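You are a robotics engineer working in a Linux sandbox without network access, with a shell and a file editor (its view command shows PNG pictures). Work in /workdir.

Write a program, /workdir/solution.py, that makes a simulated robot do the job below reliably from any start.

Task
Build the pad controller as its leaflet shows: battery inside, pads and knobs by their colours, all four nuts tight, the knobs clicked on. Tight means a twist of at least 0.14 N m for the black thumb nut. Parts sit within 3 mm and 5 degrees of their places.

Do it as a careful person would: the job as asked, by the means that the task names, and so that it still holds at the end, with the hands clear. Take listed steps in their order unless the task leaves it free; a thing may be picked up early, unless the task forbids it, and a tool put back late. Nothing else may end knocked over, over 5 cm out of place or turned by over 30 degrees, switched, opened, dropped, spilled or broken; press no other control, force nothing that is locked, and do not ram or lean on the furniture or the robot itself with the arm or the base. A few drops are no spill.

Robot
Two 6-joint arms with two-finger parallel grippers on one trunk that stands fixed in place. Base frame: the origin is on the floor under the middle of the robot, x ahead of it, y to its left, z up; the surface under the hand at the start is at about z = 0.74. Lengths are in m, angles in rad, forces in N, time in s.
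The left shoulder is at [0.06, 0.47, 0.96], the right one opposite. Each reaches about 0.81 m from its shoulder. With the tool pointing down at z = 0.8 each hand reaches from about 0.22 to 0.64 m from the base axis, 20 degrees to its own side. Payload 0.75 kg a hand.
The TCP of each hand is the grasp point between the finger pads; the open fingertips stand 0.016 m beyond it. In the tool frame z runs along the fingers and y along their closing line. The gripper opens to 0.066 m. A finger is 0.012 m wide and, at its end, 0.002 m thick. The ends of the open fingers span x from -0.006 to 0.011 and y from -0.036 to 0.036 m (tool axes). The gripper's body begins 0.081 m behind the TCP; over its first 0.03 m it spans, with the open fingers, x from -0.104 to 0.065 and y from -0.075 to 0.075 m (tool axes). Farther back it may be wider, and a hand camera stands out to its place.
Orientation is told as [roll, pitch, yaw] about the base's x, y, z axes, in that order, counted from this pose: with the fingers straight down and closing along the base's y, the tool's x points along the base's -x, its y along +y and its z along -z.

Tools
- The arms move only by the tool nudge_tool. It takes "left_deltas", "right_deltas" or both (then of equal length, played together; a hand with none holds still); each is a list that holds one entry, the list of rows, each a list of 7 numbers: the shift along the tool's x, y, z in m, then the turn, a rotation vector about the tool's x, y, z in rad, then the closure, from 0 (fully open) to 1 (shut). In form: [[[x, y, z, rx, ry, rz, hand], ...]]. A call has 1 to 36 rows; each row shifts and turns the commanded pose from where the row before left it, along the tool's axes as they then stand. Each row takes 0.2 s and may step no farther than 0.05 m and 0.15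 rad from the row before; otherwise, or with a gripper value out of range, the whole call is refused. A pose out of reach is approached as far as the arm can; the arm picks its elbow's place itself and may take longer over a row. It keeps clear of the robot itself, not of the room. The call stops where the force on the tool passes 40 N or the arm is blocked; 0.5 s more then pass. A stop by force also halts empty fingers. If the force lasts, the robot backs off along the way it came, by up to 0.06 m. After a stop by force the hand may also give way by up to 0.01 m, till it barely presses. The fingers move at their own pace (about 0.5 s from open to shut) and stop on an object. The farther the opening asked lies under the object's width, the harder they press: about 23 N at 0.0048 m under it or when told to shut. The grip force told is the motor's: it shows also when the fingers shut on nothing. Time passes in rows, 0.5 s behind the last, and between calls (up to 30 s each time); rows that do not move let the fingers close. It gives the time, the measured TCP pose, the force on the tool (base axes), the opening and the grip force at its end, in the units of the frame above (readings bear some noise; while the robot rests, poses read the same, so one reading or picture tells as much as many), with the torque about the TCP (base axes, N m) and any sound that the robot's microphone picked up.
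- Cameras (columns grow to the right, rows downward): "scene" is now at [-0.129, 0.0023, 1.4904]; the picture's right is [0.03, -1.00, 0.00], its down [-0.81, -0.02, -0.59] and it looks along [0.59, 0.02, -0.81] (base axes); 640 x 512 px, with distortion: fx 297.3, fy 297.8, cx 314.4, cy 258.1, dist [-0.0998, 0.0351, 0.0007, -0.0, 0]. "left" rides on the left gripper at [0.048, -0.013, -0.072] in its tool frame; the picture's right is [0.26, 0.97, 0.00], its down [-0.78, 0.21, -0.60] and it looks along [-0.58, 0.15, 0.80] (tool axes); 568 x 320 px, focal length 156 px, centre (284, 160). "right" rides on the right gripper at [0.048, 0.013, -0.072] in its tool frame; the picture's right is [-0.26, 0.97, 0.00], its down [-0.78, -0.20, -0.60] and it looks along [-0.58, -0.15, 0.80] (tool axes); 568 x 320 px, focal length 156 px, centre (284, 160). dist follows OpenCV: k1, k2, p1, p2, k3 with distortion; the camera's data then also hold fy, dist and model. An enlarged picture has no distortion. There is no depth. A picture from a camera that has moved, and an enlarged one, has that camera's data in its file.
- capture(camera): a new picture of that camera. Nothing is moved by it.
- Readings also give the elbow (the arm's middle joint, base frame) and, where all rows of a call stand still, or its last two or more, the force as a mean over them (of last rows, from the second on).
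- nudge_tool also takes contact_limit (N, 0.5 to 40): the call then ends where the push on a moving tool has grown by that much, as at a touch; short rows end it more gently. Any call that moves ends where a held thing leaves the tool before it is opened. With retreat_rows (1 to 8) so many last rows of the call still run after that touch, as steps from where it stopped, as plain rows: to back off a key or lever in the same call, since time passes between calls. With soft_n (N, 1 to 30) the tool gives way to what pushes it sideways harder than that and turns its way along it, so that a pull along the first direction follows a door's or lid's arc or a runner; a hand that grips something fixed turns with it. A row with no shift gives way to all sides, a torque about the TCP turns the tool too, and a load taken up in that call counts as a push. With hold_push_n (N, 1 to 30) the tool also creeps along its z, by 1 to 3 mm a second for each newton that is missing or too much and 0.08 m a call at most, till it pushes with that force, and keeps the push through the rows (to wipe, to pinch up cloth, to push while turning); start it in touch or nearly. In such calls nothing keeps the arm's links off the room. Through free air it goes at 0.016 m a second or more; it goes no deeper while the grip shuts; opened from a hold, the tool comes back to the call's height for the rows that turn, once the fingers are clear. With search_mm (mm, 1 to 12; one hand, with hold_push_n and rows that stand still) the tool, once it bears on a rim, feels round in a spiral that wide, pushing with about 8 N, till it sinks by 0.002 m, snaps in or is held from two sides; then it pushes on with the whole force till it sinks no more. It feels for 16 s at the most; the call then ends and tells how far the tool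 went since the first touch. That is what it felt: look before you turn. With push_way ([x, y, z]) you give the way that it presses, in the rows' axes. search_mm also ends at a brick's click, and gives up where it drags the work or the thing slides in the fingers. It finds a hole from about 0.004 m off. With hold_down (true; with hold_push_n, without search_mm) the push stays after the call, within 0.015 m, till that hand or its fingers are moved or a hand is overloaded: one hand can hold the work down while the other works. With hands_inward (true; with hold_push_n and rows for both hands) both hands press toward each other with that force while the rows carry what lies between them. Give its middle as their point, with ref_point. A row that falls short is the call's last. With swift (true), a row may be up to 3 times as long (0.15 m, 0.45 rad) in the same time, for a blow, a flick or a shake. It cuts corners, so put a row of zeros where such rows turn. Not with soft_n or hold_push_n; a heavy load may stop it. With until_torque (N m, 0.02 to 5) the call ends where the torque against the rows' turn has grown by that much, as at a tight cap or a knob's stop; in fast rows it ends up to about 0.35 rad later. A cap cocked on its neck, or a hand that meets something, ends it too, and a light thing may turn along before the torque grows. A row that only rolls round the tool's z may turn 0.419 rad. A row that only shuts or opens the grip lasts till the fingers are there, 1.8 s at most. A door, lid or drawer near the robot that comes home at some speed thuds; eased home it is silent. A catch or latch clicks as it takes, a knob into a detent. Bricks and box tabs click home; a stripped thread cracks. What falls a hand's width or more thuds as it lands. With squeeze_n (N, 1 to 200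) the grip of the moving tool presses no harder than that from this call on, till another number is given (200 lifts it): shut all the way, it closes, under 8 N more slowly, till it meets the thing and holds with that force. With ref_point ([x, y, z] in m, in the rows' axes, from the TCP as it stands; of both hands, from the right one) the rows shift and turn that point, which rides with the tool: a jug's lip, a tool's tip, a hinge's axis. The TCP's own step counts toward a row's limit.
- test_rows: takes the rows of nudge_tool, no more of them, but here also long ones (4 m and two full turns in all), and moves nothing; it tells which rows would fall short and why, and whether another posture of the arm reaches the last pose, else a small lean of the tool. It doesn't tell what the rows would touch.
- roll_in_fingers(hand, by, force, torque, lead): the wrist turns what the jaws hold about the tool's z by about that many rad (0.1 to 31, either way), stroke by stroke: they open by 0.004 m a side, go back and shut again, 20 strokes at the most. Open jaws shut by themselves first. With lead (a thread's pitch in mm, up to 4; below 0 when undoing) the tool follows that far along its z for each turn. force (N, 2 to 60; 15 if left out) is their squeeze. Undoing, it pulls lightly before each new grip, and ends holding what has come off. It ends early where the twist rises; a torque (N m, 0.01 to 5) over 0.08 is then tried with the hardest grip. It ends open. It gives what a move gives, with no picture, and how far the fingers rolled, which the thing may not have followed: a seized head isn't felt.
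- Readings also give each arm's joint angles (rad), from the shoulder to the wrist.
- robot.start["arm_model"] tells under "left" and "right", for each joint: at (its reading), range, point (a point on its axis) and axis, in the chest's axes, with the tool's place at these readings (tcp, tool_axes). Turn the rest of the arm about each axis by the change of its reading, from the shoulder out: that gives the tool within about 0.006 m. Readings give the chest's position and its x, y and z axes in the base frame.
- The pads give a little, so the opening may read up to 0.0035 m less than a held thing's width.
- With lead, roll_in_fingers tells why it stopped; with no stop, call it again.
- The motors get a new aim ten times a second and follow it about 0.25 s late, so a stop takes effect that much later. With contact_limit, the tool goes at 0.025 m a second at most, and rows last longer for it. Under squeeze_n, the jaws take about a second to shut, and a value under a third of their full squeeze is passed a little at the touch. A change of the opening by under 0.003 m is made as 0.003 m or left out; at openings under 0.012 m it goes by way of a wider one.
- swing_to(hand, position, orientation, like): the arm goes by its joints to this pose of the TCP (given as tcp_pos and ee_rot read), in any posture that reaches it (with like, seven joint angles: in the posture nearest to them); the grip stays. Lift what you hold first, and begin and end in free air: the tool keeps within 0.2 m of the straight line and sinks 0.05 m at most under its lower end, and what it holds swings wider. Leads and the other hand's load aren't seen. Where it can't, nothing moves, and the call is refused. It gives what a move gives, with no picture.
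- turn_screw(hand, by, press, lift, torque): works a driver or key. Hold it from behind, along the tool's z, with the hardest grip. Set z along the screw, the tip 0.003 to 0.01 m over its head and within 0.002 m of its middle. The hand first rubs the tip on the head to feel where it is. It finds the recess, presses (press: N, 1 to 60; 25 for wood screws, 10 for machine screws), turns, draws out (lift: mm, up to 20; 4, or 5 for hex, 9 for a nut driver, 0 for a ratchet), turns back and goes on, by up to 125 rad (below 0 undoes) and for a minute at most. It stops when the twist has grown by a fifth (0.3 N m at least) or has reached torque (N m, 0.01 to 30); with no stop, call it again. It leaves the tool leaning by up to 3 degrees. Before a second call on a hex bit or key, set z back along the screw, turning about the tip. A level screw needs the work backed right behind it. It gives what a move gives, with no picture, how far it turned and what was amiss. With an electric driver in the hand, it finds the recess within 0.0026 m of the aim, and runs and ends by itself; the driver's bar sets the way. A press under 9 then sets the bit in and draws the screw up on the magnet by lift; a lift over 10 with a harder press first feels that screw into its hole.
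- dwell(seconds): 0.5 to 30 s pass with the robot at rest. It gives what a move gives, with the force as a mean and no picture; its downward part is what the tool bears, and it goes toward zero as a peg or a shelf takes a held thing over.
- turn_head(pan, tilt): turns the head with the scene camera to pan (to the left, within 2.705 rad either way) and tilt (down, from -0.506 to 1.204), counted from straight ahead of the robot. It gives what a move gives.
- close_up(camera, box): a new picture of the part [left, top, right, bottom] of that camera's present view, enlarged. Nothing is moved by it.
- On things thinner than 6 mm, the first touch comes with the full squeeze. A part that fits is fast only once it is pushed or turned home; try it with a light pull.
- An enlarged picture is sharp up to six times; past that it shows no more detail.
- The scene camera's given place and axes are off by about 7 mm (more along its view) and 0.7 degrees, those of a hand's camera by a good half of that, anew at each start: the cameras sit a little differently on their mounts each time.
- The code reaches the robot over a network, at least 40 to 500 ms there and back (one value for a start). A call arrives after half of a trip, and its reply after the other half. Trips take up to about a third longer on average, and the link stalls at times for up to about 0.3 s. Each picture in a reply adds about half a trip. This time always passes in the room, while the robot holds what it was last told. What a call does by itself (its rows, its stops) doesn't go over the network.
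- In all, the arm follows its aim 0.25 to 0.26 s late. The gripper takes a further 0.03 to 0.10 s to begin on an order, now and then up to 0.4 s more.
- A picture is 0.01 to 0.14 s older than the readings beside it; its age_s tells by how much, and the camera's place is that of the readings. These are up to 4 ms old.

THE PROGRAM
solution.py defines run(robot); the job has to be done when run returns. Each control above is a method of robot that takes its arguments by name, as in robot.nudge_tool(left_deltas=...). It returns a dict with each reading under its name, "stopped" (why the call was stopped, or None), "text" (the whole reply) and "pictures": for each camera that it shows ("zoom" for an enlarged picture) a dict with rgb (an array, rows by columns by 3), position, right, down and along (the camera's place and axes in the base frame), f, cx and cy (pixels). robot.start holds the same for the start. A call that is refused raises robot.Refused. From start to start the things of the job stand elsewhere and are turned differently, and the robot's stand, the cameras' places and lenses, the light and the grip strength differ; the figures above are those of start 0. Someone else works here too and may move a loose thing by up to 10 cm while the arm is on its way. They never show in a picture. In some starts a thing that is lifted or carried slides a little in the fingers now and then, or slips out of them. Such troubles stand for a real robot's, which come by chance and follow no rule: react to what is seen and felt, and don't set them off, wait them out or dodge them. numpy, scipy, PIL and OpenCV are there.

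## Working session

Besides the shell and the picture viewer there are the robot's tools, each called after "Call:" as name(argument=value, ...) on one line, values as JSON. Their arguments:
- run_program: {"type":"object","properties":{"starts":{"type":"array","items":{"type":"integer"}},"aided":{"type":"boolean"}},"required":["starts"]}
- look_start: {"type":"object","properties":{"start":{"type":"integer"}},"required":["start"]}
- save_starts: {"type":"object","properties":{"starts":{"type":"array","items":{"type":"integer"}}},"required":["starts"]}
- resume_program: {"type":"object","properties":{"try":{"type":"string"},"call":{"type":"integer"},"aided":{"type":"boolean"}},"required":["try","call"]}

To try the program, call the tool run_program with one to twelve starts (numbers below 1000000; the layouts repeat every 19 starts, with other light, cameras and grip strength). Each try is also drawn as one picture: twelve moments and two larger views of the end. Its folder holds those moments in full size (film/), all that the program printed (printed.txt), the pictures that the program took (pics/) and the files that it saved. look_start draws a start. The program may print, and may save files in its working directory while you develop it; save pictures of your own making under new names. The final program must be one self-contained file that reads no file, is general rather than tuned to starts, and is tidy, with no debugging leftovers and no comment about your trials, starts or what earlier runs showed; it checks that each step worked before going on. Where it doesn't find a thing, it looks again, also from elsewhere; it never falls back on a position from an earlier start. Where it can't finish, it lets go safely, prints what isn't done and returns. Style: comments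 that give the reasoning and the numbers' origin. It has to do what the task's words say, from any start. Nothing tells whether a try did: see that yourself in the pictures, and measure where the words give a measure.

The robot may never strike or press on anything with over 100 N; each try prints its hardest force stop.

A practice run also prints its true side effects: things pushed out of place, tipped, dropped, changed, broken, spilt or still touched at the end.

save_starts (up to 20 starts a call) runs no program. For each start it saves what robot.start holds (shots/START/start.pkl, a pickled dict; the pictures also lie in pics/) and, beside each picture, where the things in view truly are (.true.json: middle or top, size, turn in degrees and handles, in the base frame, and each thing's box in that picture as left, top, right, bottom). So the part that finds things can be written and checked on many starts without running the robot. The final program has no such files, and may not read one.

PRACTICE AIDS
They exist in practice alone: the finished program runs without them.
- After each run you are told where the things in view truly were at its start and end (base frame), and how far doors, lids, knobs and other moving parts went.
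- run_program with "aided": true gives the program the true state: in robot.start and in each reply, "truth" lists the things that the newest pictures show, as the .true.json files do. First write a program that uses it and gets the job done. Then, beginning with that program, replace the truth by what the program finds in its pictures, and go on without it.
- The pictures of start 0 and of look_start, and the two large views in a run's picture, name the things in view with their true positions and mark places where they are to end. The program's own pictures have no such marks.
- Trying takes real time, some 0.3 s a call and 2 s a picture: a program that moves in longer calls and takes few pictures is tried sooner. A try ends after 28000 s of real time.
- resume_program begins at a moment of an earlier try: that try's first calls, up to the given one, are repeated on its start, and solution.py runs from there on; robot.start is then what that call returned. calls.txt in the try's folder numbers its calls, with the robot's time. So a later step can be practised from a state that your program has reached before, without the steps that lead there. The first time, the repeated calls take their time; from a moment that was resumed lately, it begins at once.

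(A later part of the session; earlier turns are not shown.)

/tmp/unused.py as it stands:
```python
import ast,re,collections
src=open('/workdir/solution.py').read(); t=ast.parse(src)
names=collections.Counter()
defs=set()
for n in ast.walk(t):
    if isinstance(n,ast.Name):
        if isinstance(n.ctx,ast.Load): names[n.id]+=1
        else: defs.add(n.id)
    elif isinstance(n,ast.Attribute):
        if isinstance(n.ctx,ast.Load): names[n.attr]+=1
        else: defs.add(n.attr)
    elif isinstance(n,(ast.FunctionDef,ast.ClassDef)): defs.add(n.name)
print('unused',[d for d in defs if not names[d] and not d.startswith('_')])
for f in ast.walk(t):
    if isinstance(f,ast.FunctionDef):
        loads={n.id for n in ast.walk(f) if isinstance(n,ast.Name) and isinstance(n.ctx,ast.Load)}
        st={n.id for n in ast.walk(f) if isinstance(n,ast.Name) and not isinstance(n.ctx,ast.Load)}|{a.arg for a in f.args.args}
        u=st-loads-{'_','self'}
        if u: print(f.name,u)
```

```bash
cd /workdir && ls keep runs | tail -40 && wc -l dev/src/* && ls /tmp/unused.py
```

```text
043_start144
043_start145
043_start146
043_start147
043_start148
043_start149
044_start206
044_start207
044_start208
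044_start209
044_start210
044_start211
044_start212
044_start213
044_start214
044_start215
044_start216
044_start217
045_start218
045_start219
045_start220
045_start221
045_start222
045_start223
045_start224
045_start225
045_start229
045_start231
045_start232
045_start236
046_start221
046_start232
046_start240
046_start241
046_start242
046_start243
046_start244
046_start245
046_start246
046_start250
   130 dev/src/10_geometry.py
   133 dev/src/20_shapes.py
   149 dev/src/30_parts.py
   258 dev/src/40_fit.py
   207 dev/src/50_finding.py
   274 dev/src/60_arm.py
   244 dev/src/70_bench.py
   280 dev/src/75_planning.py
   687 dev/src/80_job.py
  2362 total
/tmp/unused.py
```

```bash
cd /workdir && cat dev/src/80_job.py | head -420
```

```text
# ---------------------------------------------------------------------------------------------
# The job.
# ---------------------------------------------------------------------------------------------

# Where to try a part, in turn; a knob, which has least play, goes on from 0.8 mm off.
PECKS = level(np.vstack([np.zeros((2, 2)), circle(2.4)[[0, 8, 16]], circle(4.4)[[4, 12, 20, 0, 8, 16]]]), 0) * MM
TIGHT = 0.14  # N m, from the task
ROLL_FRICTION, SNUG = 0.045, 0.12  # the twist read on a free nut, and three times its scatter above that
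PITCH = 1 * MM  # an M6 thread
STROKE = 5.6  # nearly all that the last joint can turn
NUT_GAP, NIP_GAP = 38 * MM, 28 * MM  # as wide as the nearest shaft and, lower down, the nearest pad allow
HOVER = 12 * MM
STRETCHED = -0.13  # what the joints can go past their narrowed ranges


class Job:
    def __init__(self, robot):
        self.robot = robot
        self.arms = [Arm(robot, side) for side in SHOULDERS]
        self.bench = Bench(robot)
        self.planner = Planner(self.bench, self.arms)
        self.load = self.held = None  # a part in a hand, and its pose there

    # Getting about

    @staticmethod
    def rest_of(arm):
        return pose(DOWNWARD, arm.shoulder + [0.3, 0, 0.04])  # outside the head's view of the kit

    def park(self, arms):
        for arm in arms:
            if norm(arm.tool[:3, 3] - self.rest_of(arm)[:3, 3]) > 0.04 or abs(arm.rolled) > 0.3:
                self.travel(arm, self.rest_of(arm))

    def travel(self, arm, goal):
        """Up, across and down, no higher than it takes to clear what lies between."""
        points = hand_points(max(arm.gap, (1 - arm.closure) * WIDEST), 0.012)
        if self.load:
            points = np.vstack([points, footprints(self.held[None], self.load.kind)[0]])
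        start = arm.tool
        tools = np.array([start] + [arm.tool_at(q) for q in arm.line(start, goal, 0.06)])
        needed = tools[:, 2, 3] + depths_in(self.bench.heights(self.load, 0.009), tools, points).max(-1)
        # Parts go low, so as not to fall far if they slip. The case is all that a stretched arm can lift.
        clearance, speed = {None: (0.022, 0.19), CASE: (0.022, 0.06)}.get(self.load and self.load.kind, (0.011, 0.14))
        first, last = (raised(end, max(0, needed.max() + clearance - end[2, 3])) for end in (start, goal))
        arm.move(first, first, last, last, goal, speed=speed)

    def approach(self, arm, goal, gap):
        self.park(other for other in self.arms if other is not arm)
        arm.open_to(gap)
        self.travel(arm, goal)

    # Looking

    @staticmethod
    def vantage(arm, point, distance, roll=0.0, lean=0, side=0):
        """A tool pose that shows a point to the hand's camera, drawn back and leaning as far as it must."""
        outward = unit((point - arm.shoulder) * [1, 1, 0])
        facing = rot_z(np.arctan2(outward[1], outward[0]))
        for more in range(0, 26, 2):
            turn = facing @ rot_y(-(lean + more) * DEG) @ rot_x(side * DEG) @ rot_z(roll) @ DOWNWARD
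            tool = pose(turn, point - turn @ [0.02, 0, distance] - outward * more * 5 * MM)
            if arm.room(tool) > 0.05:
                return tool
        return None

    def look_at(self, point, distance, side=0):
        """Bring the nearer hand's camera over a point. Gives that arm, or None if it is too far."""
        arm = self.arms[self.planner.stretch(point).argmin()]
        tool = self.vantage(arm, point, distance, side=side)
        if tool is None:
            return None
        depth = depths_in(self.bench.heights(self.load, 0.009), tool, hand_points(WIDEST, 0.012)).max()
        self.approach(arm, raised(tool, max(0, depth + 0.008)), 0 if arm.closure == 1 else WIDEST)
        return arm

    def calibrate(self, arm):
        """Look at the own fingers, then at the nearest sheet with the wrist turned all ways."""
        for roll in (0, 0.8, 0.8, -2.4, -0.8):  # each roll gives another light and background
            arm.roll(roll)
            if arm.learn_fingers():
                break
        else:
            raise Trouble(f"the {arm.side} hand's camera didn't find its fingers")
        sheets = [part for part in self.bench.loose if part.kind.large] or [self.bench.case]
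        part = min(sheets, key=lambda part: norm(part.middle - arm.shoulder))
        learnt = 0
        for turn in ((0, 10, 0), (1.2, 0, 15), (2.4, 20, -10), (0.3, 30, -10), (-1.2, 0, -15), (-2.4, 15, 10),
                     (-0.3, -10, 10)):
            tool = self.vantage(arm, part.middle, 0.1 if learnt else 0.14, *turn)
            if tool is not None:
                self.approach(arm, tool, WIDEST)
                learnt += arm.learn_joints(part.shape, part.at)
        if learnt < 3:
            raise Trouble(f"the {arm.side} hand's camera didn't find the {part.kind}")

    def look_round(self):
        self.park(self.arms)
        self.bench.survey()
        if self.bench.case.lost:
            self.hunt(CASE)
            self.bench.survey()
        if self.bench.case.lost:
            raise Trouble('the case is not to be seen', weight=4)

    def lookouts(self, kind):
        """Views, with what is in their way: close-ups by the head, then the hands' from behind the large parts."""
        bench = self.bench
        missed = bench.missed[kind][:2] or [bench.case.middle]
        tiles = [np.array([x, y, TABLE]) for y in (-0.11, 0.11, -0.33, 0.33) for x in (0.35, 0.55)]
        tiles.sort(key=lambda point: norm(point - missed[0]))
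        for point in [] if kind.large else missed + tiles:
            self.park(self.arms)
            yield bench.view([point], 0.115), bench.covers()
        behind = [part.middle + [0.1, y, 0] for part in bench.parts if part.kind.large and not part.lost
                  for y in (-0.06, 0.06)]
        for point in tiles if kind.large else behind + tiles:
            arm = self.look_at(point, 0.25 if kind.large else 0.15)
            if arm:
                seen = arm.view(framed([point], 0.2 if kind.large else 0.11)), [arm.cover, *bench.covers()]
                self.park([arm])
                yield seen

    def sightings(self, kind):
        """What looks like such a part, the likeliest spots of all views first: the green board has many poor ones."""
        bench, later = self.bench, []
        for view, covers in self.lookouts(kind):
            if kind.large:
                found = bench.find_large(Plan([view]), kind)
                yield found and Part(kind, found.at)
            else:
                spots = bench.likely_spots(view, covers, kind.colour)
                later.append(map(functools.partial(bench.identify, view, covers, kind), spots))
                yield from itertools.islice(later[-1], 4)
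        yield from itertools.chain(*later[:3])

    def hunt(self, kind):
        """Look for a missing part more closely, and from elsewhere."""
        part = next((part for part in self.sightings(kind) if part and (kind.large or self.confirm(part))), None)
        if part and kind is CASE:
            self.bench.case.at = part.at
        elif part:
            self.bench.loose.append(part)

    def confirm(self, part):
        """So free a search can match chance edges; those show neither well from a second place, nor fairly from all."""
        part.lost = True
        for side in (0, 20, -20):  # from straight above, a black part shows little
            arm = self.look_at(part.middle, 0.06, side)
            with contextlib.suppress(Trouble):
                if arm:
                    self.sight(arm, part)
            if part.lost or part.support > 0.78:
                break
        return not part.lost and self.bench.is_new(part)

    def covers(self, arm, but=None):
        near = [part for part in self.bench.parts if part is not but and part is not self.load
                and norm(part.middle - arm.tool[:3, 3]) < 0.08 + part.kind.size[0]]
        carried = [(self.load.shape, arm.tool @ self.held, MM)] if self.load and but is not self.load else []
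        return [arm.cover, *carried, *((part.shape, part.at, MM) for part in near)]

    def view_of(self, arm, kind, at):
        return arm.view(apply(arm.tool, WIDE_FRAME) if kind.large else framed(apply(at, kind.corners), 0.012))

    def sight(self, arm, part):
        """Measure with the hand's camera where a resting part is."""
        kind, guess = part.kind, part.at
        flat = abs(guess[2, 3] - TABLE) < 0.005 and tilt_of(guess) < 4 * DEG and kind not in (BOARD, PLATE)
        if flat:
            guess = upright(*guess[:2, 3], TABLE, yaw_of(guess))
        rise, tilt = (0.5, 0.2) if flat or kind.large else (3, 4)  # the head can't tell these of a small part
        noise = spread([3, 3, rise], [tilt, tilt, 0 if kind.round else 1.5 if kind.large else 4])
        found = fit(self.view_of(arm, kind, guess), part.shape, guess, noise + arm.errors.doubt(arm.eye, guess),
                    self.covers(arm, part), 4000)
        part.lost = found.support < (0.58 if kind.large else 0.68)
        if part.lost:
            raise Trouble(f'the {part.kind} is not where it was')
        part.at, part.support = found.tempered, found.support

    def sight_load(self, arm):
        """Measure how the part sits in the fingers: as before, unless a slide explains the picture better."""
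        kind, guess = self.load.kind, arm.tool @ self.held
        view, to_part, best = self.view_of(arm, kind, guess), adjoint(inverse(self.held) @ pose(at=TIP)), Fit(guess)
        for doubt in (spread([0.8, 0.2, 0.3], [0.4, 0.5, 0.5]), spread([2, 0.3, 2], [1.5, 4, 1.5]),
                      spread([4, 0.5, 4], [4, 12, 4])):
            found = fit(view, self.load.shape, guess, to_part @ doubt @ to_part.T, [arm.cover], 6000)
            if found.beats(best):
                best = found
            if best.support > 0.88:
                break
        if best.support < 0.58:
            raise Trouble(f'the {kind} is not in the fingers as it should be')
        self.load.at = best.tempered
        self.held = inverse(arm.tool) @ best.tempered

    def check_unmoved(self, arm, part):
        """A sheet in the hand leaves too little in sight to measure the case, but enough to miss it."""
        view = self.view_of(arm, part.kind, part.at)
        found = fit(view, part.shape, part.at, spread(1.5, 0.4), self.covers(arm, part))
        part.lost = found.length > 0.15 and found.support < 0.3
        if part.lost:
            raise Trouble(f'the {part.kind} has been moved')

    def is_seated(self, arm, part, home):
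        """Look whether a part sits at `home`. If it sits askew, note how."""
        kind = part.kind
        view, covers = self.view_of(arm, kind, home), self.covers(arm, part)[:1 if kind.large else None]
        if kind.large:
            doubts = spread([2, 2, 1], [0.4, 0.4, 1.5]), spread([3, 3, 6], [3, 3, 2])
        elif kind.round:
            doubts = spread([0.8, 0.8, 2], [0.5, 0.5, 0]), spread(3, [6, 6, 0])
        else:
            doubts = spread([0.8, 0.8, 0.5], [0.3, 0.3, 1.5]), spread(3, 6)
        found = fit(view, kind.shape, home, doubts[0], covers, 4000)
        if found.support < 0.88:
            askew = fit(view, kind.shape, raised(home, 0.004), doubts[1], covers, 8000)
            sunk = askew.at[2, 3] < home[2, 3] - 3 * MM and not kind.round  # through the floor: a chance match
            found = askew if askew.beats(found) and not sunk else found
        part.lost = found.support < 0.65
        if part.lost:
            raise Trouble(f'the {kind} is not at its place')
        part.at = found.tempered
        miss = apply(inverse(home) @ part.at, kind.corners) - kind.corners
        if kind.round:  # beside its pin it would be 9 mm off, and on the pin's tip 6 mm higher
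            return norm(miss[:, :2].mean(0)) < 5 * MM and miss[:, 2].mean() < 3 * MM
        low = miss[:, 2].max() < (5 if kind is BATTERY else 2.5) * MM  # the battery is yet to be felt
        return low and (kind.large or norm(miss[:4, :2].mean(0)) < 2.5 * MM)

    # Taking and putting

    @staticmethod
    def grip(arm, part, width):
        arm.fingers_to(0)
        slack = (1.5 if part.kind is BATTERY else 3) * MM  # it mustn't be taken together with its bay's wall
        if not -4 * MM < arm.gap - width < slack or arm.gap < MM:
            raise Trouble(f'the fingers closed to {arm.gap / MM:.0f} mm on the {part.kind}')

    def pick(self, part, move):
        arm, grip = move.arm, move.grip
        part.at = move.start
        self.approach(arm, raised(part.at @ grip.tool, 0.04), WIDEST if part.kind.large else grip.width + 0.02)
        self.sight(arm, part)
        goal = part.at @ grip.tool
        arm.open_to(max(0.013, grip.width + 2 * PICK_SPARE))
        arm.settle(raised(goal, 0.022 if part.kind is CASE else 0.016), 1.8 * MM)
        arm.settle(raised(goal, 0.004), 1.2 * MM)
        arm.move(goal, learn=0)
        for _ in range(2):  # too high, the fingers would miss the thin plate; too low, they would later meet the pads
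            short = arm.tool[2, 3] - goal[2, 3]
            if MM < short < 5 * MM or short < -1.5 * MM:
                arm.move(raised(arm.tool_at(arm.aim), -0.7 * short), learn=0)
        self.grip(arm, part, grip.width)
        self.load, self.held = part, inverse(arm.tool) @ part.at
        if part.at[2, 3] < STAND_TOP + 7 * MM:  # not in the case
            part.origin = part.at
        self.held[1, 3] -= apply(self.held @ grip.tool, TIP)[1]  # the fingers centre it
        rested = part.corners
        for lift in np.arange(0.02, 0.07, 0.012):  # how far a part droops shows only once it hangs free
            arm.move(raised(goal, lift), speed=0.06)
            self.sight_load(arm)
            if (part.corners - rested)[:, 2].min() > 6 * MM:
                break

    @staticmethod
    def lower(arm, goal):
        """Feel down to just under the goal, or till the tool lags; tells how far over the goal it is."""
        height = arm.tool_at(arm.aim)[2, 3] - goal[2, 3]
        while True:
            height = max(height - 2.5 * MM, -2 * MM)
            arm.move(raised(goal, height), learn=0)
            over = arm.tool[2, 3] - goal[2, 3]
            if over - height > 3 * MM or height <= -2 * MM:
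                return over

    def seat(self, arm, slot, goal):
        """Lower the part, and tell whether it went in."""
        corners, low = apply(self.held, slot.kind.corners[:4]), raised(goal, slot.let_go)
        arm.settle(raised(goal, slot.entry + 0.003), 0.8 * MM, corners, least=3)
        over = self.lower(arm, low)
        for _ in range(2):
            if over > slot.enough:  # on a bevel it slides in once it is eased
                arm.move(raised(low, over + 3 * MM), learn=0)
                over = self.lower(arm, low)
        if not slot.kind.round:
            return over < (slot.entry - slot.let_go + slot.enough) / 2
        # From its pin's tip it would fall off: it must be right down, and not by giving way in the fingers.
        self.sight_load(arm)
        return over < slot.enough and norm((apply(self.held, slot.kind.corners[:4]) - corners).mean(0)) < 3 * MM

    def release(self, arm, spare=RELEASE_SPARE):
        """Stop pressing, open a little and go straight up."""
        if self.load:
            self.load.at, self.load = arm.tool @ self.held, None
        arm.relax()
        arm.fingers_to(max(0.013, arm.gap + 2 * spare + 2 * MM))
        self.withdraw(arm)

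    @staticmethod
    def withdraw(arm):
        arm.move(raised(arm.tool, 0.02), raised(arm.tool, 0.04), speed=0.06)
        arm.fingers_to(WIDEST)

    def tool_for(self, arm, at):
        goal = at @ inverse(self.held)
        if arm.room(goal) < STRETCHED:
            raise Trouble(f'the {self.load.kind} sits so in the fingers that its place is out of reach')
        return goal

    def set_down(self, arm, at):
        part = self.load
        self.travel(arm, raised(self.tool_for(arm, at), 0.012))
        with contextlib.suppress(Trouble):  # however it sits in the fingers, it can be put down by feel
            self.sight_load(arm)
        goal = self.tool_for(arm, at)
        arm.settle(raised(goal, 0.004), 2 * MM)
        self.lower(arm, goal)
        self.release(arm, PICK_SPARE)
        part.at, part.lost = at, tilt_of(at) > 40 * DEG  # then it has fallen over
        if not part.lost:
            self.sight(arm, part)

    def mount(self, arm, slot, at):
        """`at` is the slot's pose in the case, in the variant that suits the grip."""
        case, kind, part = self.bench.case, slot.kind, self.load
        for spot in PECKS:
            self.travel(arm, raised(self.tool_for(arm, case.at @ at), slot.entry + HOVER))
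            (self.check_unmoved if kind.large else self.sight)(arm, case)
            self.sight_load(arm)
            goal = pose(at=spot) @ self.tool_for(arm, case.at @ at)
            if self.seat(arm, slot, goal):
                if kind is PLATE:  # opening between the pads, the fingers would tip them into the plate's way
                    on_studs = goal[2, 3] + slot.entry - arm.tool[2, 3]
                    arm.move(raised(arm.tool, min(2 * MM, on_studs - 1.5 * MM)))
                self.release(arm)
                return self.check_in(arm, part, slot, at)
        raise Trouble(f"the {kind} doesn't go in")

    def check_in(self, arm, part, slot, at):
        """Note the part as being in its slot if it is seen to sit there."""
        case, kind = self.bench.case, slot.kind
        if not kind.large:
            self.sight(arm, case)
        if self.is_seated(arm, part, raised(case.at @ at, slot.let_go * kind.round)):
            self.bench.loose.remove(part)
            self.bench.fill(slot, at)
            if kind.large:
                case.at = part.at @ inverse(at)

    # Fastening

    @staticmethod
    def above(arm, part, height, roll, offset=0.0):
        """The upright tool at a given roll, with its fingertips `height` over a round part's underside.

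        The part is on the roll axis, or by `offset` nearer the middle of the fingers.
        """
        q = arm.joints_for(pose(DOWNWARD, part.at[:3, 3] + (height + TIP[2]) * UP))
        q[5] = arm.sign * roll
        return arm.tool_at(q) @ pose(at=(-offset, 0, 0))

    @staticmethod
    def straddle(arm, goal, gap, height):
        arm.open_to(gap)
        arm.settle(raised(goal, height), 1.2 * MM)
        arm.settle(goal, 1.2 * MM)

    def reach_for(self, part, least):
        """Get a hand upright over a round part: the one that is there, unless it has less room than `least`."""
        rooms = {arm: arm.room(self.above(arm, part, 0.02, 0)) for arm in self.arms}
        for arm in self.arms:
            there = norm(arm.tool[:3, 3] - part.middle) < 0.07 and arm.tool[2, 2] < -np.cos(7 * DEG)
            if there and rooms[arm] > least:
                return arm
        arm = max(rooms, key=rooms.get)
        if rooms[arm] < STRETCHED:
            raise Trouble(f'the {part.kind} is out of reach')
        self.approach(arm, self.above(arm, part, 0.04, 0), WIDEST)
        return arm

    def gauge(self, arm, slot, part):
        """Look how high a nut or knob on its pin still is over its seat."""
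        self.sight(arm, self.bench.case)
        home = self.bench.case.at @ slot.at
        guess = raised(home, np.clip(part.at[2, 3] - home[2, 3], 0, slot.entry))
        found = fit(self.view_of(arm, part.kind, guess), part.shape, guess, spread([0.5, 0.5, 3], [1, 1, 0]),
                    [arm.cover], 4000)
        if found.support < 0.6:
            self.bench.fill(slot, None)
            raise Trouble(f'the {part.kind} has come off')
        part.at = found.tempered
        return part.at[2, 3] - home[2, 3]

    def run_down(self, arm, slot, nut):
        """Turn the nut stroke by stroke until it is felt to bear on the plate.

        Fingers that slip round a seated nut roll it out of their grip, so its last millimetre goes
        in short steps, with a look at the twist after each.
        """
        for _ in range(12):
            arm.roll(-STROKE / 2 - arm.rolled)
            height = self.gauge(arm, slot, nut)
            depth = max(4 * MM, (PAD_TOP + 2.5 - PLATE_TOP) * MM - height)  # the fingers sweep over a pad
            goal = self.above(arm, nut, depth, -STROKE / 2)
            arm.open_to(NUT_GAP)
            if arm.tool[2, 3] > goal[2, 3] + 0.015:
                arm.settle(raised(goal, 0.014), 1.5 * MM)
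            arm.settle(goal, 0.9 * MM)
            self.grip(arm, nut, NUT.size[0])
            arm.move(raised(arm.tool_at(arm.aim), -PITCH), learn=0)
            arm.roll(np.clip((height - 1.2 * MM) / PITCH * 2 * np.pi, 0.25, STROKE))
            while arm.torque[2] < SNUG and arm.rolled < STROKE / 2 - 0.2:
                arm.roll(0.28)
            snug = arm.torque[2] >= SNUG
            arm.relax()
            arm.fingers_to(NUT_GAP)
            if snug:
                return
```

```bash
cd /workdir && cat dev/src/80_job.py | sed -n '420,700p'
```

```text
                return
        raise Trouble("the nut doesn't run down")

    def nip(self, arm, slot, nut):
        """Take the nut in the fingers' middle, twist till they slip, and tell the twist that it bore."""
        arm.roll(min(0, STROKE / 2 - 0.7 - arm.rolled))
        if self.gauge(arm, slot, nut) > 2 * MM:
            return 0.0
        arm.fingers_to(NIP_GAP)
        arm.settle(self.above(arm, nut, 5 * MM, arm.rolled, 3 * MM), 0.9 * MM)
        self.grip(arm, nut, NUT.size[0])
        twists = []
        # 0.6 rad takes the fingers over a rib of the knurl, where they hold best.
        while len(twists) < 6 and max(twists, default=0) < 2.2 * TIGHT:
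            arm.roll(0.1)
            twists.append(arm.torque[2] - ROLL_FRICTION)
        arm.relax()
        arm.fingers_to(NIP_GAP)
        return np.mean(sorted(twists)[-2:])

    def tighten(self, slot):
        nut = Part(NUT, raised(self.bench.case.at @ slot.at, slot.let_go / 2))
        arm = self.reach_for(nut, STRETCHED)
        twist = 0.0
        # A reading is good to 0.025 N m; a weak grip that can't show a wide margin gets several goes.
        for margin in (0.05, 0.045, 0.035, 0.025, 0.015):
            if twist < SNUG - ROLL_FRICTION:
                self.run_down(arm, slot, nut)
            twist = self.nip(arm, slot, nut)
            if twist > TIGHT + margin:
                return self.withdraw(arm)
        raise Trouble(f'the nut bore only {twist:.2f} N m')

    def touch(self, arm, top):
        """Come down on a part with shut fingers, and tell how far over `top` they met it."""
        arm.fingers_to(0)
        arm.settle(raised(top, 0.007), 1.2 * MM, least=2)
        if self.lower(arm, raised(top, -0.008)) < MM:
            raise Trouble('the fingers missed what they were to press')
        return arm.tool[2, 3] - top[2, 3]

    def bed_in(self, slot):
        """Feel whether the battery's terminals have caught on the bay's wall; if so, stroke it off."""
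        case = self.bench.case
        move = self.planner.next_move(Part(BATTERY, case.at @ slot.at), case.at @ slot.at, True)[0]
        arm, top = move.arm, raised(slot.at @ move.grip.tool, 11 * MM)  # the grip reaches so far down its sides
        self.approach(arm, raised(case.at @ top, 0.03), WIDEST)
        self.sight(arm, case)
        start, end = (case.at @ pose(at=(x * MM, 0, 0)) @ top for x in (-13, -7))
        for _ in range(4):
            if self.touch(arm, start) < 1.8 * MM:  # caught, it is twice as high
                arm.relax()
                return self.withdraw(arm)
            arm.move(raised(end, -2 * MM), speed=0.01, learn=0)
            arm.move(raised(end, 0.008), speed=0.06)
        raise Trouble("the battery doesn't go right in")

    def click(self, slot):
        """Press the knob home with shut fingers: it may take 25 N, and a grip slides at 19."""
        knob = Part(slot.kind, raised(self.bench.case.at @ slot.at, slot.let_go / 2))
        arm = self.reach_for(knob, 0.25)  # a straight arm pushes askew
        self.gauge(arm, slot, knob)
        top, snaps = self.above(arm, knob, knob.kind.size[2], arm.rolled, TIP[0]), arm.snaps
        self.touch(arm, top)
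        # The joints' friction takes up to a third of each push, and the robot stops at a reading of 40 N.
        with contextlib.suppress(Trouble):
            touch = arm.joints
            for force in (10, 16, 21, 25, 29, 33, 37, 41, 45):
                if arm.snaps == snaps and norm(arm.force) < 34 and norm((arm.tool - top)[:2, 3]) < 4.5 * MM:
                    arm.push(force, touch)
        arm.relax()
        self.withdraw(arm)
        if arm.snaps == snaps and not self.holds_fast(arm, slot, knob):
            raise Trouble(f"the {knob.kind} didn't click")

    def holds_fast(self, arm, slot, knob):
        """Try a knob with a light pull: one that has clicked takes the case along."""
        goal = self.above(arm, knob, 8 * MM, arm.rolled, TIP[0])
        self.straddle(arm, goal, knob.kind.size[0] + 6 * MM, 0.013)
        self.grip(arm, knob, knob.kind.size[0])
        before = self.gauge(arm, slot, knob)
        arm.move(raised(goal, 0.005), learn=0)
        after = self.gauge(arm, slot, knob)
        arm.move(goal, learn=0)
        self.release(arm)
        return after - before < MM

    # The steps

    def put_aside(self, part, case_at, reserved):
        """Take a small part to a free spot from which it can later go to its slot."""
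        slot = next(slot for slot in self.bench.slots if slot.kind is part.kind.proper and slot.filled is None)
        move = self.planner.by_way_of(part, case_at @ slot.at, False, reserved)
        if not move:
            raise Trouble(f'there is no room to put the {part.kind} aside')
        self.pick(part, move)
        self.set_down(move.arm, move.goal)

    def make_room(self, places, case_at):
        """Put aside the small parts that lie where large ones are to go."""
        for part in list(self.bench.loose):
            if not part.kind.large and in_the_way(np.array(places), part).any():
                self.put_aside(part, case_at, places)

    def bring(self, part, goal=None, slot=None):
        """Take a part to a pose on the bench, or into a slot."""
        case = self.bench.case
        for _ in range(4):
            goal = case.at @ slot.at if slot else goal
            move, last = self.planner.next_move(part, goal, slot is not None)
            in_case = inverse(case.at) @ move.goal
            for other in self.planner.under_fingers(part, move):
                self.put_aside(other, goal if part is case else case.at, [move.goal, goal])
            if last and slot and part.kind.large:  # measure the case before the sheet hides it
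                self.approach(move.arm, raised(move.goal @ move.grip.tool, slot.entry + 2 * HOVER), WIDEST)
                self.sight(move.arm, case)
            elif part.kind.large:
                self.make_room([move.goal, goal, SHADOW @ goal], case.at if slot else goal)
            self.pick(part, move)
            if last and slot:
                self.mount(move.arm, slot, in_case)
            else:
                self.set_down(move.arm, move.goal)
            if last and (not slot or slot.filled is not None):
                return
        raise Trouble(f'the {part.kind} gets no nearer to its place')

    def part_for(self, slot):
        """The loose part to put in a slot, stood up first if need be."""
        bench = self.bench

        def place(other):
            return (bench.case.at @ other.at)[:3, 3]

        for _ in range(6):
            if slot.kind in bench.missing():  # even if there is another: it may lie in the case, in the way
                self.hunt(slot.kind)
            parts = [part for part in bench.loose if part.kind.proper is slot.kind]
            if not parts:
                raise Trouble(f'no {slot.kind} is to be seen', weight=6)
            # Places and parts are paired from right to left, so that few have to change hands.
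            parts.sort(key=lambda part: part.at[1, 3])
            rank = sum(place(other)[1] < place(slot)[1] for other in bench.slots
                       if other.kind is slot.kind and other.filled is None)
            part = min(filter(bench.is_on_case, parts), key=lambda part: norm(part.middle - place(slot)),
                       default=parts[min(rank, len(parts) - 1)])
            if part.kind is slot.kind:
                return part
            self.bring(part, self.planner.tipping_place(part))
            self.look_round()
        raise Trouble(f"the {slot.kind} won't stand up")

    def fill(self, slot):
        part = self.part_for(slot)
        if norm((part.at - self.bench.case.at @ slot.at)[:2, 3]) < 7 * MM:  # it may be in already
            self.check_in(self.look_at(part.middle, 0.06), part, slot, slot.at)
        if slot.filled is None:
            self.bring(part, slot=slot)

    def tow_case(self):
        """With the board in, the walls can't be gripped: pull the case by a stud to where one hand reaches it all."""
        case = self.bench.case
        shoulder = self.arms[self.planner.stretch(case.middle).argmin()].shoulder
        x = max(0.37, PLAN_POINTS[self.bench.ground][:, 0].min() + 0.1)  # off the trunk and the bench's edge
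        inward = np.sqrt((UPRIGHT_REACH - 0.12) ** 2 - (x - shoulder[0]) ** 2)  # the studs are 0.104 m from the middle
        shift = np.append([x, shoulder[1] - np.copysign(inward, shoulder[1])] - case.at[:2, 3], 0)
        way = [pose(at=share * shift) @ case.at for share in (0.5, 1, 1.2)]
        self.make_room(way, way[1])
        stud = max((slot.at for slot in self.bench.slots if slot.kind is NUT),
                   key=lambda at: (case.at @ at)[:3, 3] @ shift)
        arm = self.reach_for(Part(NUT, case.at @ stud), STRETCHED)
        self.sight(arm, case)
        goal = self.above(arm, Part(NUT, case.at @ stud), 5 * MM, arm.rolled, TIP[0])
        self.straddle(arm, goal, NIP_GAP, 0.02)
        arm.fingers_to(0)
        arm.move(pose(at=shift) @ goal, speed=0.03, learn=0)
        self.release(arm)

    def place_case(self):
        """See to it that the case stands level, with all that is left to do on it in reach."""
        case = self.bench.case
        for _ in range(5):
            askew = tilt_of(case.at) > 3 * DEG  # then it has come down on a small part
            if not askew and np.isfinite(self.planner.awkwardness(case.at[None], 0.007)[0]):
                return
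            if BOARD in dict(self.bench.layers):
                self.tow_case()
            elif askew:
                move = self.planner.by_way_of(case, self.planner.working_place(), False, [case.at])
                self.bring(case, move.goal if move else case.origin)
            else:
                self.bring(case, self.planner.working_place())
            self.look_round()
        raise Trouble("the case won't stand level within reach")

    def step(self):
        """Do the leaflet's first step that isn't done."""
        self.place_case()
        if not self.bench.to_do:
            return
        slot, snaps = self.bench.to_do[0], [arm.snaps for arm in self.arms]
        if slot.filled is None:
            self.fill(slot)
        if slot.kind is BATTERY:
            self.bed_in(slot)
        elif slot.kind is NUT:
            self.tighten(slot)
        elif slot.kind.round and snaps == [arm.snaps for arm in self.arms]:  # some click as they are put on
            self.click(slot)
        slot.done = True
        if all(other.kind.name != slot.kind.name for other in self.bench.to_do):
            self.look_round()

    def let_go(self):
        """Get both hands clear, with whatever they carry put down, and look round."""
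        for arm in self.arms:
            gripping = arm.closure == 1 and arm.gap > MM
            if arm.closure == 1 and not gripping and self.load:
                self.load.at, self.load.lost, self.load = arm.tool @ self.held, True, None
            if gripping and self.load:
                arm.move(raised(arm.tool, 0.03), speed=0.06)
                if self.bench.case.lost:  # it may now stand where the load came from
                    with contextlib.suppress(Trouble):
                        self.look_round()
                self.set_down(arm, self.planner.place_for_load(arm, self.load, self.held))
            elif gripping:
                self.release(arm)
            elif arm.tool[2, 3] < TABLE + 0.1:
                self.withdraw(arm)
        self.look_round()

    def persist(self, action, *arguments):
        """Do something; after trouble, let go, look again and retry. Tells whether it got done."""
        setbacks = 0
        while setbacks < 12:
            try:
                if setbacks:
                    self.let_go()
                action(*arguments)
                return True
            except (Trouble, self.robot.Refused) as trouble:
                print(f'Trouble: {trouble}.')
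                setbacks += getattr(trouble, 'weight', 1)
        return False

    def begin(self):
        for arm in self.arms:
            arm.move(self.rest_of(arm))
        self.look_round()

    def prepare(self):
        return self.persist(self.begin) and all(self.persist(self.calibrate, arm) for arm in self.arms)

    def build(self):
        for _ in range(2 * len(self.bench.slots)):  # a later look may find that a step has come undone
            if not self.bench.to_do or not self.persist(self.step):
                return


def run(robot):
    job = Job(robot)
    if job.prepare():
        job.build()
    if job.bench.to_do:
        job.persist(job.let_go)
        print('Not done:', ', '.join(str(slot.kind) for slot in job.bench.to_do))
    else:
        print('The pad controller is built.')
```

```bash
cd /workdir && cat dev/src/75_planning.py
```

```text
# ---------------------------------------------------------------------------------------------
# Planning. Pointing straight down, the hands don't reach the case where it stands, and they share
# only a small patch of the bench. So the case is first brought nearer, hands may lean, and a part
# that one hand can't take all the way is set down where the other can.
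# ---------------------------------------------------------------------------------------------

UPRIGHT_REACH, LEANING_REACH = 0.586, 0.668  # from a shoulder, with the elbow still bent
PICK_SPARE, RELEASE_SPARE = 4.5 * MM, 2.2 * MM  # between each open finger and the part
LEANS = np.array([0, 10, -10, 20, -20, 28, -28, 36, -36]) * DEG
STEEPEST = 39 * DEG  # leaning any more, the gripper's body would touch the bench
SHADOW = pose(at=(0.03, 0, 0))  # so far behind the case, head and hands can't get at a part


class Grip:
    """A way to hold a part: the fingertips meet at `spot` (mm) and lean about their closing line."""

    def __init__(self, spot, yaw, lean, width, cost):
        pinch = TIP - [0, 0, 4 * MM]
        self.tool = pose(rot_z(yaw * DEG) @ rot_y(lean) @ DOWNWARD, np.array(spot) * MM) @ pose(at=-pinch)
        self.tool[2, 3] += (4 * np.cos(lean) + 5 * abs(np.sin(lean)) - 4) * MM  # the tips' corners go no lower
        self.lean, self.width = lean, width * MM
        self.cost = cost + (lean / (30 * DEG)) ** 2


def grips_of(kind):
    """Places as (spot, yaw, width, cost); the cost grows with the lever that the weight gets."""
    if kind is CASE:
        places = [((x, side * 70.6, 22), 0, 2.8, abs(x) / 60) for side in (-1, 1) for x in range(-50, 51, 25)]
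        places += [((side * 98.6, y, 22), 90, 2.8, 0.8 + abs(y) / 60) for side in (-1, 1) for y in range(-24, 25, 12)]
        places += [((x, y, 29), yaw, width, cost + 0.7) for (x, y, _), yaw, width, cost in places]
    elif kind is BOARD:
        places = [((x, 45, 6.6), 0, 12.3, abs(x) / 30) for x in (-29, 0, 29)] + [((0, 45, 6.6), 90, 12.3, 1.5)]
    elif kind is PLATE:
        places = [((x, -20, 1.3), 0, 15, 0.2) for x in (-18, 18)]
        places += [((x, 2, 1.3), 90, 7, abs(x) / 50) for x in (-36, 0, 36)]
    else:
        height = dict(battery=10, pad=9, nut=9, knob=7.5)[kind.name] if kind.proper is kind else kind.middle[2] / MM
        # Beside a wall, only the fingers' edges get as far as a part's middle.
        places = [((x, 0, height), 0, kind.size[1] / MM, abs(x)) for x in (0, -3.5, 3.5)]
    return [Grip(spot, yaw + more, lean, width, cost)
            for spot, yaw, width, cost in places for more in ((0, 180) if kind.turns == 1 else (0,)) for lean in LEANS]


def outline_points(outline, spacing):
    return np.vstack([np.linspace(a, b, 1 + int(norm(b - a) / spacing), endpoint=False)
                      for a, b in zip(outline, np.roll(outline, -1, 0))])


def hand_points(gap, spacing=4 * MM):
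    """Points all round the fingers, and round the gripper's body as the task gives it."""
    rings = [level(rectangle(0.169, 0.15, -0.0195), -0.078), level(rectangle(0.04, 0.07, 0.048), -0.066)]
    for corners in hand_shape(gap).solids:
        rings += [corners[4:] + share * (corners[:4] - corners[4:]) for share in (0, 0.05, 0.1, 0.16, 0.25, 0.4, 0.6)]
    return np.vstack([outline_points(ring, spacing) for ring in rings])


def depths_in(heights, tools, points):
    """How far under the tops of the things on the bench the points are, for each tool pose."""
    spots = points @ np.swapaxes(tools[..., :3, :3], -1, -2) + tools[..., None, :3, 3]
    return heights[cells(spots)] - spots[..., 2]


def footprints(poses, kind):
    grid = np.array([[x, y, 0] for x in np.linspace(-0.5, 0.5, 3 + 10 * kind.large)
                     for y in np.linspace(-0.5, 0.5, 3 + 6 * kind.large)]) * kind.size
    return grid @ np.swapaxes(poses[:, :3, :3], 1, 2) + poses[:, None, :3, 3]


def in_the_way(poses, part):
    """Whether a small part lies where a large one at these poses would be, or the fingers round it."""
    local = (part.middle - poses[..., None, :3, 3]) @ poses[..., :3, :3]
    beyond = norm(np.maximum(np.abs(local[..., 0, :2]) - CASE.size[:2] / 2, 0))
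    return beyond < norm(part.kind.size[:2]) / 2 + 0.014


class Move:
    """One hand takes a part, whose pose counts as `start`, and puts it at `goal`."""

    def __init__(self, cost, arm, grip, start, goal):
        self.cost, self.arm, self.grip, self.start, self.goal = cost, arm, grip, start, goal


class Planner:
    def __init__(self, bench, arms):
        self.bench, self.arms = bench, arms

    @staticmethod
    def strain(arm, kind, grips, at, heights=None, spare=0.0):
        """The cost of holding a part at `at`, by (..., variant, grip); infinite where it can't be."""
        tools = (at[..., None, :, :] @ kind.variants)[..., None, :, :] @ np.array([grip.tool for grip in grips])
        room = np.minimum(arm.room(tools), arm.room(raised(tools, 0.045)) + 0.03)
        steep = tools[..., 2, 2] < -np.cos(STEEPEST)
        cost = np.where((room > 0) & steep, ramp(room, 0.3, 0) ** 2 + [grip.cost / 2 for grip in grips], np.inf)
        if kind is CASE:  # from some 0.93 of its full load on, the shoulder can't lift the case as well
            cost += 6 * ramp(arm.load(arm.joints_for(tools))[..., 1], 0.85, 0.94) ** 2
        if heights is not None:
            for k, grip in enumerate(grips):
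                depths = depths_in(heights, tools[:, k], hand_points(grip.width + 2 * spare)) / MM
                # A fingertip that grazes a wall is as deep as a hand on top of it, but with fewer points.
                clash = np.minimum(depths.max(-1), 15) + 0.3 * (depths > 5).sum(-1)
                cost[:, k] += np.where(clash > 0, 3 + clash, 0)
            # The camera should be on the side where there is more of a large thing to see.
            cost -= 2 * dot(tools[..., :3, 0], at[:3, 3] - tools[..., :3, 3]) * kind.large
        return cost, tools

    def ends(self, arm, part, grips, goal, into_case):
        heights = self.bench.heights(None if part.kind is CASE else part, 1.5 * MM)  # the case's studs are in the way
        first, first_tools = self.strain(arm, part.kind, grips, part.at, heights, PICK_SPARE)
        if not into_case:  # a place on the bench isn't measured closely, and one for a large part is yet to be cleared
            heights = None if part.kind.large else self.bench.heights(part, 6 * MM)
        last, last_tools = self.strain(arm, part.kind, grips, goal, None if part.kind is PLATE else heights,
                                       RELEASE_SPARE if into_case else PICK_SPARE)
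        if into_case:
            last += 0.5 - 5 * dot(last_tools[..., :3, 0], self.bench.case.at[:3, 3] - goal[:3, 3])
            if part.kind.round:  # these have least play, and an upright hand is the more exact
                last += [0.5 * (grip.lean != 0) for grip in grips]
        return first, last, arm.joints_for(first_tools)[..., 5], arm.joints_for(last_tools)[..., 5]

    def direct(self, part, goal, into_case):
        """The best way to take a part to its goal in one go, or None."""
        grips, moves = grips_of(part.kind), []
        for arm in self.arms:
            first, last, first_roll, last_roll = self.ends(arm, part, grips, goal, into_case)
            cost = first[:, None] + last + 0.05 * np.abs(first_roll[:, None] - last_roll)
            i, j, k = np.unravel_index(cost.argmin(), cost.shape)
            variants = part.kind.variants
            moves.append(Move(cost[i, j, k], arm, grips[k], part.at @ variants[i], goal @ variants[j]))
        best = min(moves, key=lambda move: move.cost)
        return best if np.isfinite(best.cost) else None

    def crowding(self, *places):
        """How many small parts are in the way of a large one at any of the places, for arrays of these."""
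        places = np.array(np.broadcast_arrays(*places))
        return sum((in_the_way(places, part).any(0) for part in self.bench.loose if not part.kind.large),
                   np.zeros(places.shape[1:-2]))

    def free_poses(self, part, reserved=()):
        """Poses on the bench at which the part has room, and how much more room than it needs.

        Small parts don't count against a large one. Nothing is put where the case would hide it.
        """
        free = np.uint8(self.bench.ground)
        for other in self.bench.loose:
            if other is not part and (other.kind.large or not part.kind.large):
                paint(free, other.corners, 0)
        for at in [*reserved] + [self.bench.case.at, SHADOW @ self.bench.case.at] * (part.kind is not CASE):
            paint(free, framed(apply(at, CASE.corners), 0.008 * (not part.kind.large)), 0)
        clearance = cv2.distanceTransform(free, cv2.DIST_L2, 3) * CELL
        step = 0.025 if part.kind.large else 0.02
        poses = np.array([upright(x, y, TABLE, yaw)
                          for x in np.arange(0.3, 0.62, step)  # nearer, the trunk is in the way
                          for y in np.arange(-0.54, 0.54, step)
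                          for yaw in np.arange(0, 360 / part.kind.turns, 30) * DEG])
        spare = clearance[cells(footprints(poses, part.kind))].min(-1) - (0.006 if part.kind.large else 0.014)
        return poses[spare > 0], spare[spare > 0]

    def by_way_of(self, part, goal, into_case, reserved=()):
        """The best move to a free place from which one more move gets the part to its goal."""
        poses, spare = self.free_poses(part, reserved)
        grips = grips_of(part.kind)
        there, onward = np.full((2, len(poses)), np.inf)
        for arm in self.arms:
            first, last = (cost.min(0) for cost in self.ends(arm, part, grips, goal, into_case)[:2])
            for k in np.flatnonzero(np.isfinite(np.minimum(first, last))):
                cost = self.strain(arm, part.kind, grips[k:k + 1], poses)[0].min((1, 2), initial=np.inf)
                there, onward = np.minimum(there, first[k] + cost), np.minimum(onward, cost + last[k])
        way = norm(poses[:, :3, 3] - part.at[:3, 3]) + norm(poses[:, :3, 3] - goal[:3, 3])
        extra = way + 0.7 * ramp(spare, 0.022, 0)
        if part.kind.large:
            extra += self.crowding(poses, goal, SHADOW @ goal) - self.crowding(goal, SHADOW @ goal)
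        cost, best = there + onward + extra, None
        for k in np.argsort(cost)[:40]:
            if cost[k] + 1 >= (best.cost if best else np.inf):
                break
            move = self.direct(part, poses[k], False)
            if part.kind.large:
                move.cost = cost[k]
            else:  # for speed, the costs so far leave out what the hands would touch there
                move.cost += self.direct(Part(part.kind, poses[k]), goal, into_case).cost + extra[k]
            if not best or move.cost < best.cost:
                best = move
        return best

    def next_move(self, part, goal, into_case):
        """The move to make now, and whether it ends at the goal."""
        direct = self.direct(part, goal, into_case)
        if direct and direct.cost < 3.5:
            return direct, True
        detour = self.by_way_of(part, goal, into_case)
        if not direct and not detour:
            part.lost = True  # it may be something else that only looks like the part
            raise Trouble(f'no hand can get the {part.kind} to its place')
        if direct and (not detour or direct.cost < detour.cost + 1.5):
            return direct, True
        return detour, False

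    def under_fingers(self, part, move):
        """The small parts on which the fingers would come down."""
        tool, points = move.start @ move.grip.tool, hand_points(move.grip.width + 2 * PICK_SPARE)
        return [other for other in self.bench.loose if other is not part and not other.kind.large
                and depths_in(relief([other], 0), tool, points).max() > 3 * MM]

    def place_for_load(self, arm, part, held):
        """Where to put down a part that is in the hand: where it came from, or as near there as is free."""
        under = self.bench.heights(part, 3 * MM)[cells(footprints(part.origin[None], part.kind))]
        if arm.room(part.origin @ inverse(held)) > -0.1 and (part.kind.large or under.max() < TABLE + MM):
            return part.origin
        poses = self.free_poses(part)[0]
        poses = poses[part.kind.large * self.crowding(poses) == 0]
        poses = (poses[:, None] @ part.kind.variants).reshape(-1, 4, 4)
        poses = poses[arm.room(poses @ inverse(held)) > 0.1]
        return min(poses, key=lambda at: norm(twist_between(part.origin, at) * [1, 1, 1, 0, 0, 0.02]),
                   default=part.origin)

    def tipping_place(self, part):
        """A pose on the bench from which a toppled part falls on its next face."""
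        poses, spare = self.free_poses(part)
        poses, grips = poses @ part.kind.tipped, grips_of(part.kind)
        heights, best = self.bench.heights(part, 5 * MM), (np.inf, None)
        for arm, stretch in zip(self.arms, self.stretch(part.middle)):
            for grip in (grip for grip in grips if abs(grip.lean) == LEANS.max()):
                tools = poses @ grip.tool
                cost = 10 * stretch + 3 * norm(poses[:, :3, 3] - part.middle) + 2 * ramp(spare, 0.04, 0)
                able = np.flatnonzero((arm.room(tools) > 0.2) & (tools[:, 2, 2] < -np.cos(STEEPEST)))
                for k in able[np.argsort(cost[able])]:
                    if depths_in(heights, tools[k], hand_points(WIDEST)).max() < 0:
                        best = min(best, (cost[k], poses[k]), key=lambda option: option[0])
                        break
        if best[1] is None:
            raise Trouble(f'there is no room to stand the {part.kind} up')
        return best[1]

    def stretch(self, points):
        """How far points are from each shoulder, over the ground."""
        shoulders = [apply(arm.base(arm.errors.value), arm.shoulder) for arm in self.arms]
        return np.array([norm((points - shoulder)[..., :2]) for shoulder in shoulders])

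    def awkwardness(self, poses, leeway=0.0):
        """For poses of the case, roughly how many hand-overs the rest of the job would take."""
        cost = np.zeros(len(poses))
        for slot in self.bench.to_do:
            spot = slot.at[:3, 3] + [0, 0.045 * (slot.kind is BOARD), 0]
            over = self.stretch(poses[:, :3, :3] @ spot + poses[:, :3, 3])
            over -= UPRIGHT_REACH if slot.kind.round else LEANING_REACH - 0.03 * slot.kind.large
            cost += np.where(over.min(0) > leeway, np.inf, 1.5 * ramp(over.min(0), -0.04, 0) ** 4)
            places = [part.middle for part in self.bench.loose if part.kind.name == slot.kind.name]
            if places:
                nearer = self.stretch(np.mean(places, 0)).argmin()
                cost += (4 if slot.kind.large else 0.6) * ramp(over[nearer], -0.04, 0.01)
        return cost

    def working_place(self):
        """Where to put the case so that every step is in reach and little has to be cleared."""
        case = self.bench.case
        clearance = cv2.distanceTransform(np.uint8(self.bench.ground), cv2.DIST_L2, 3) * CELL
        spots = np.array([upright(x, y, TABLE) for x in np.arange(0.335, 0.54, 0.005)
                          for y in np.arange(-0.24, 0.2, 0.01)])
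        shortlist = []
        for yaw in np.arange(0, 360, 10) * DEG:
            poses = spots @ upright(0, 0, 0, yaw)
            spare = clearance[cells(footprints(poses, CASE))].min(-1)
            cost = (self.awkwardness(poses) + np.where(spare > 0.002, 2 * ramp(spare, 0.03, 0) ** 2, np.inf)
                    + 0.8 * self.crowding(poses, SHADOW @ poses) + 0.3 * abs(wrap(yaw - yaw_of(case.at)))
                    + 3 * norm(poses[:, :3, 3] - case.at[:3, 3]))
            shortlist += [(cost[k], poses[k]) for k in np.argsort(cost)[:100] if np.isfinite(cost[k])]
        if not shortlist:
            raise Trouble('there is no room for the case within reach')
        cost, poses = map(np.array, zip(*shortlist))
        for part in (part for part in self.bench.parts if part.kind.large):
            goals = poses @ next((slot.at for slot in self.bench.slots if slot.kind is part.kind), pose())
            # A detour costs most for the plate, which is hard to take off the bare bench.
            grips, carry = grips_of(part.kind), {CASE: 5, BOARD: 7, PLATE: 14}[part.kind]
            for arm in self.arms:
                for grip, first in zip(grips, self.strain(arm, part.kind, grips, part.at)[0][0]):
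                    if np.isfinite(first):
                        carry = np.minimum(carry, first + self.strain(arm, part.kind, [grip], goals)[0].ravel())
            cost += carry
        return poses[cost.argmin()]
```

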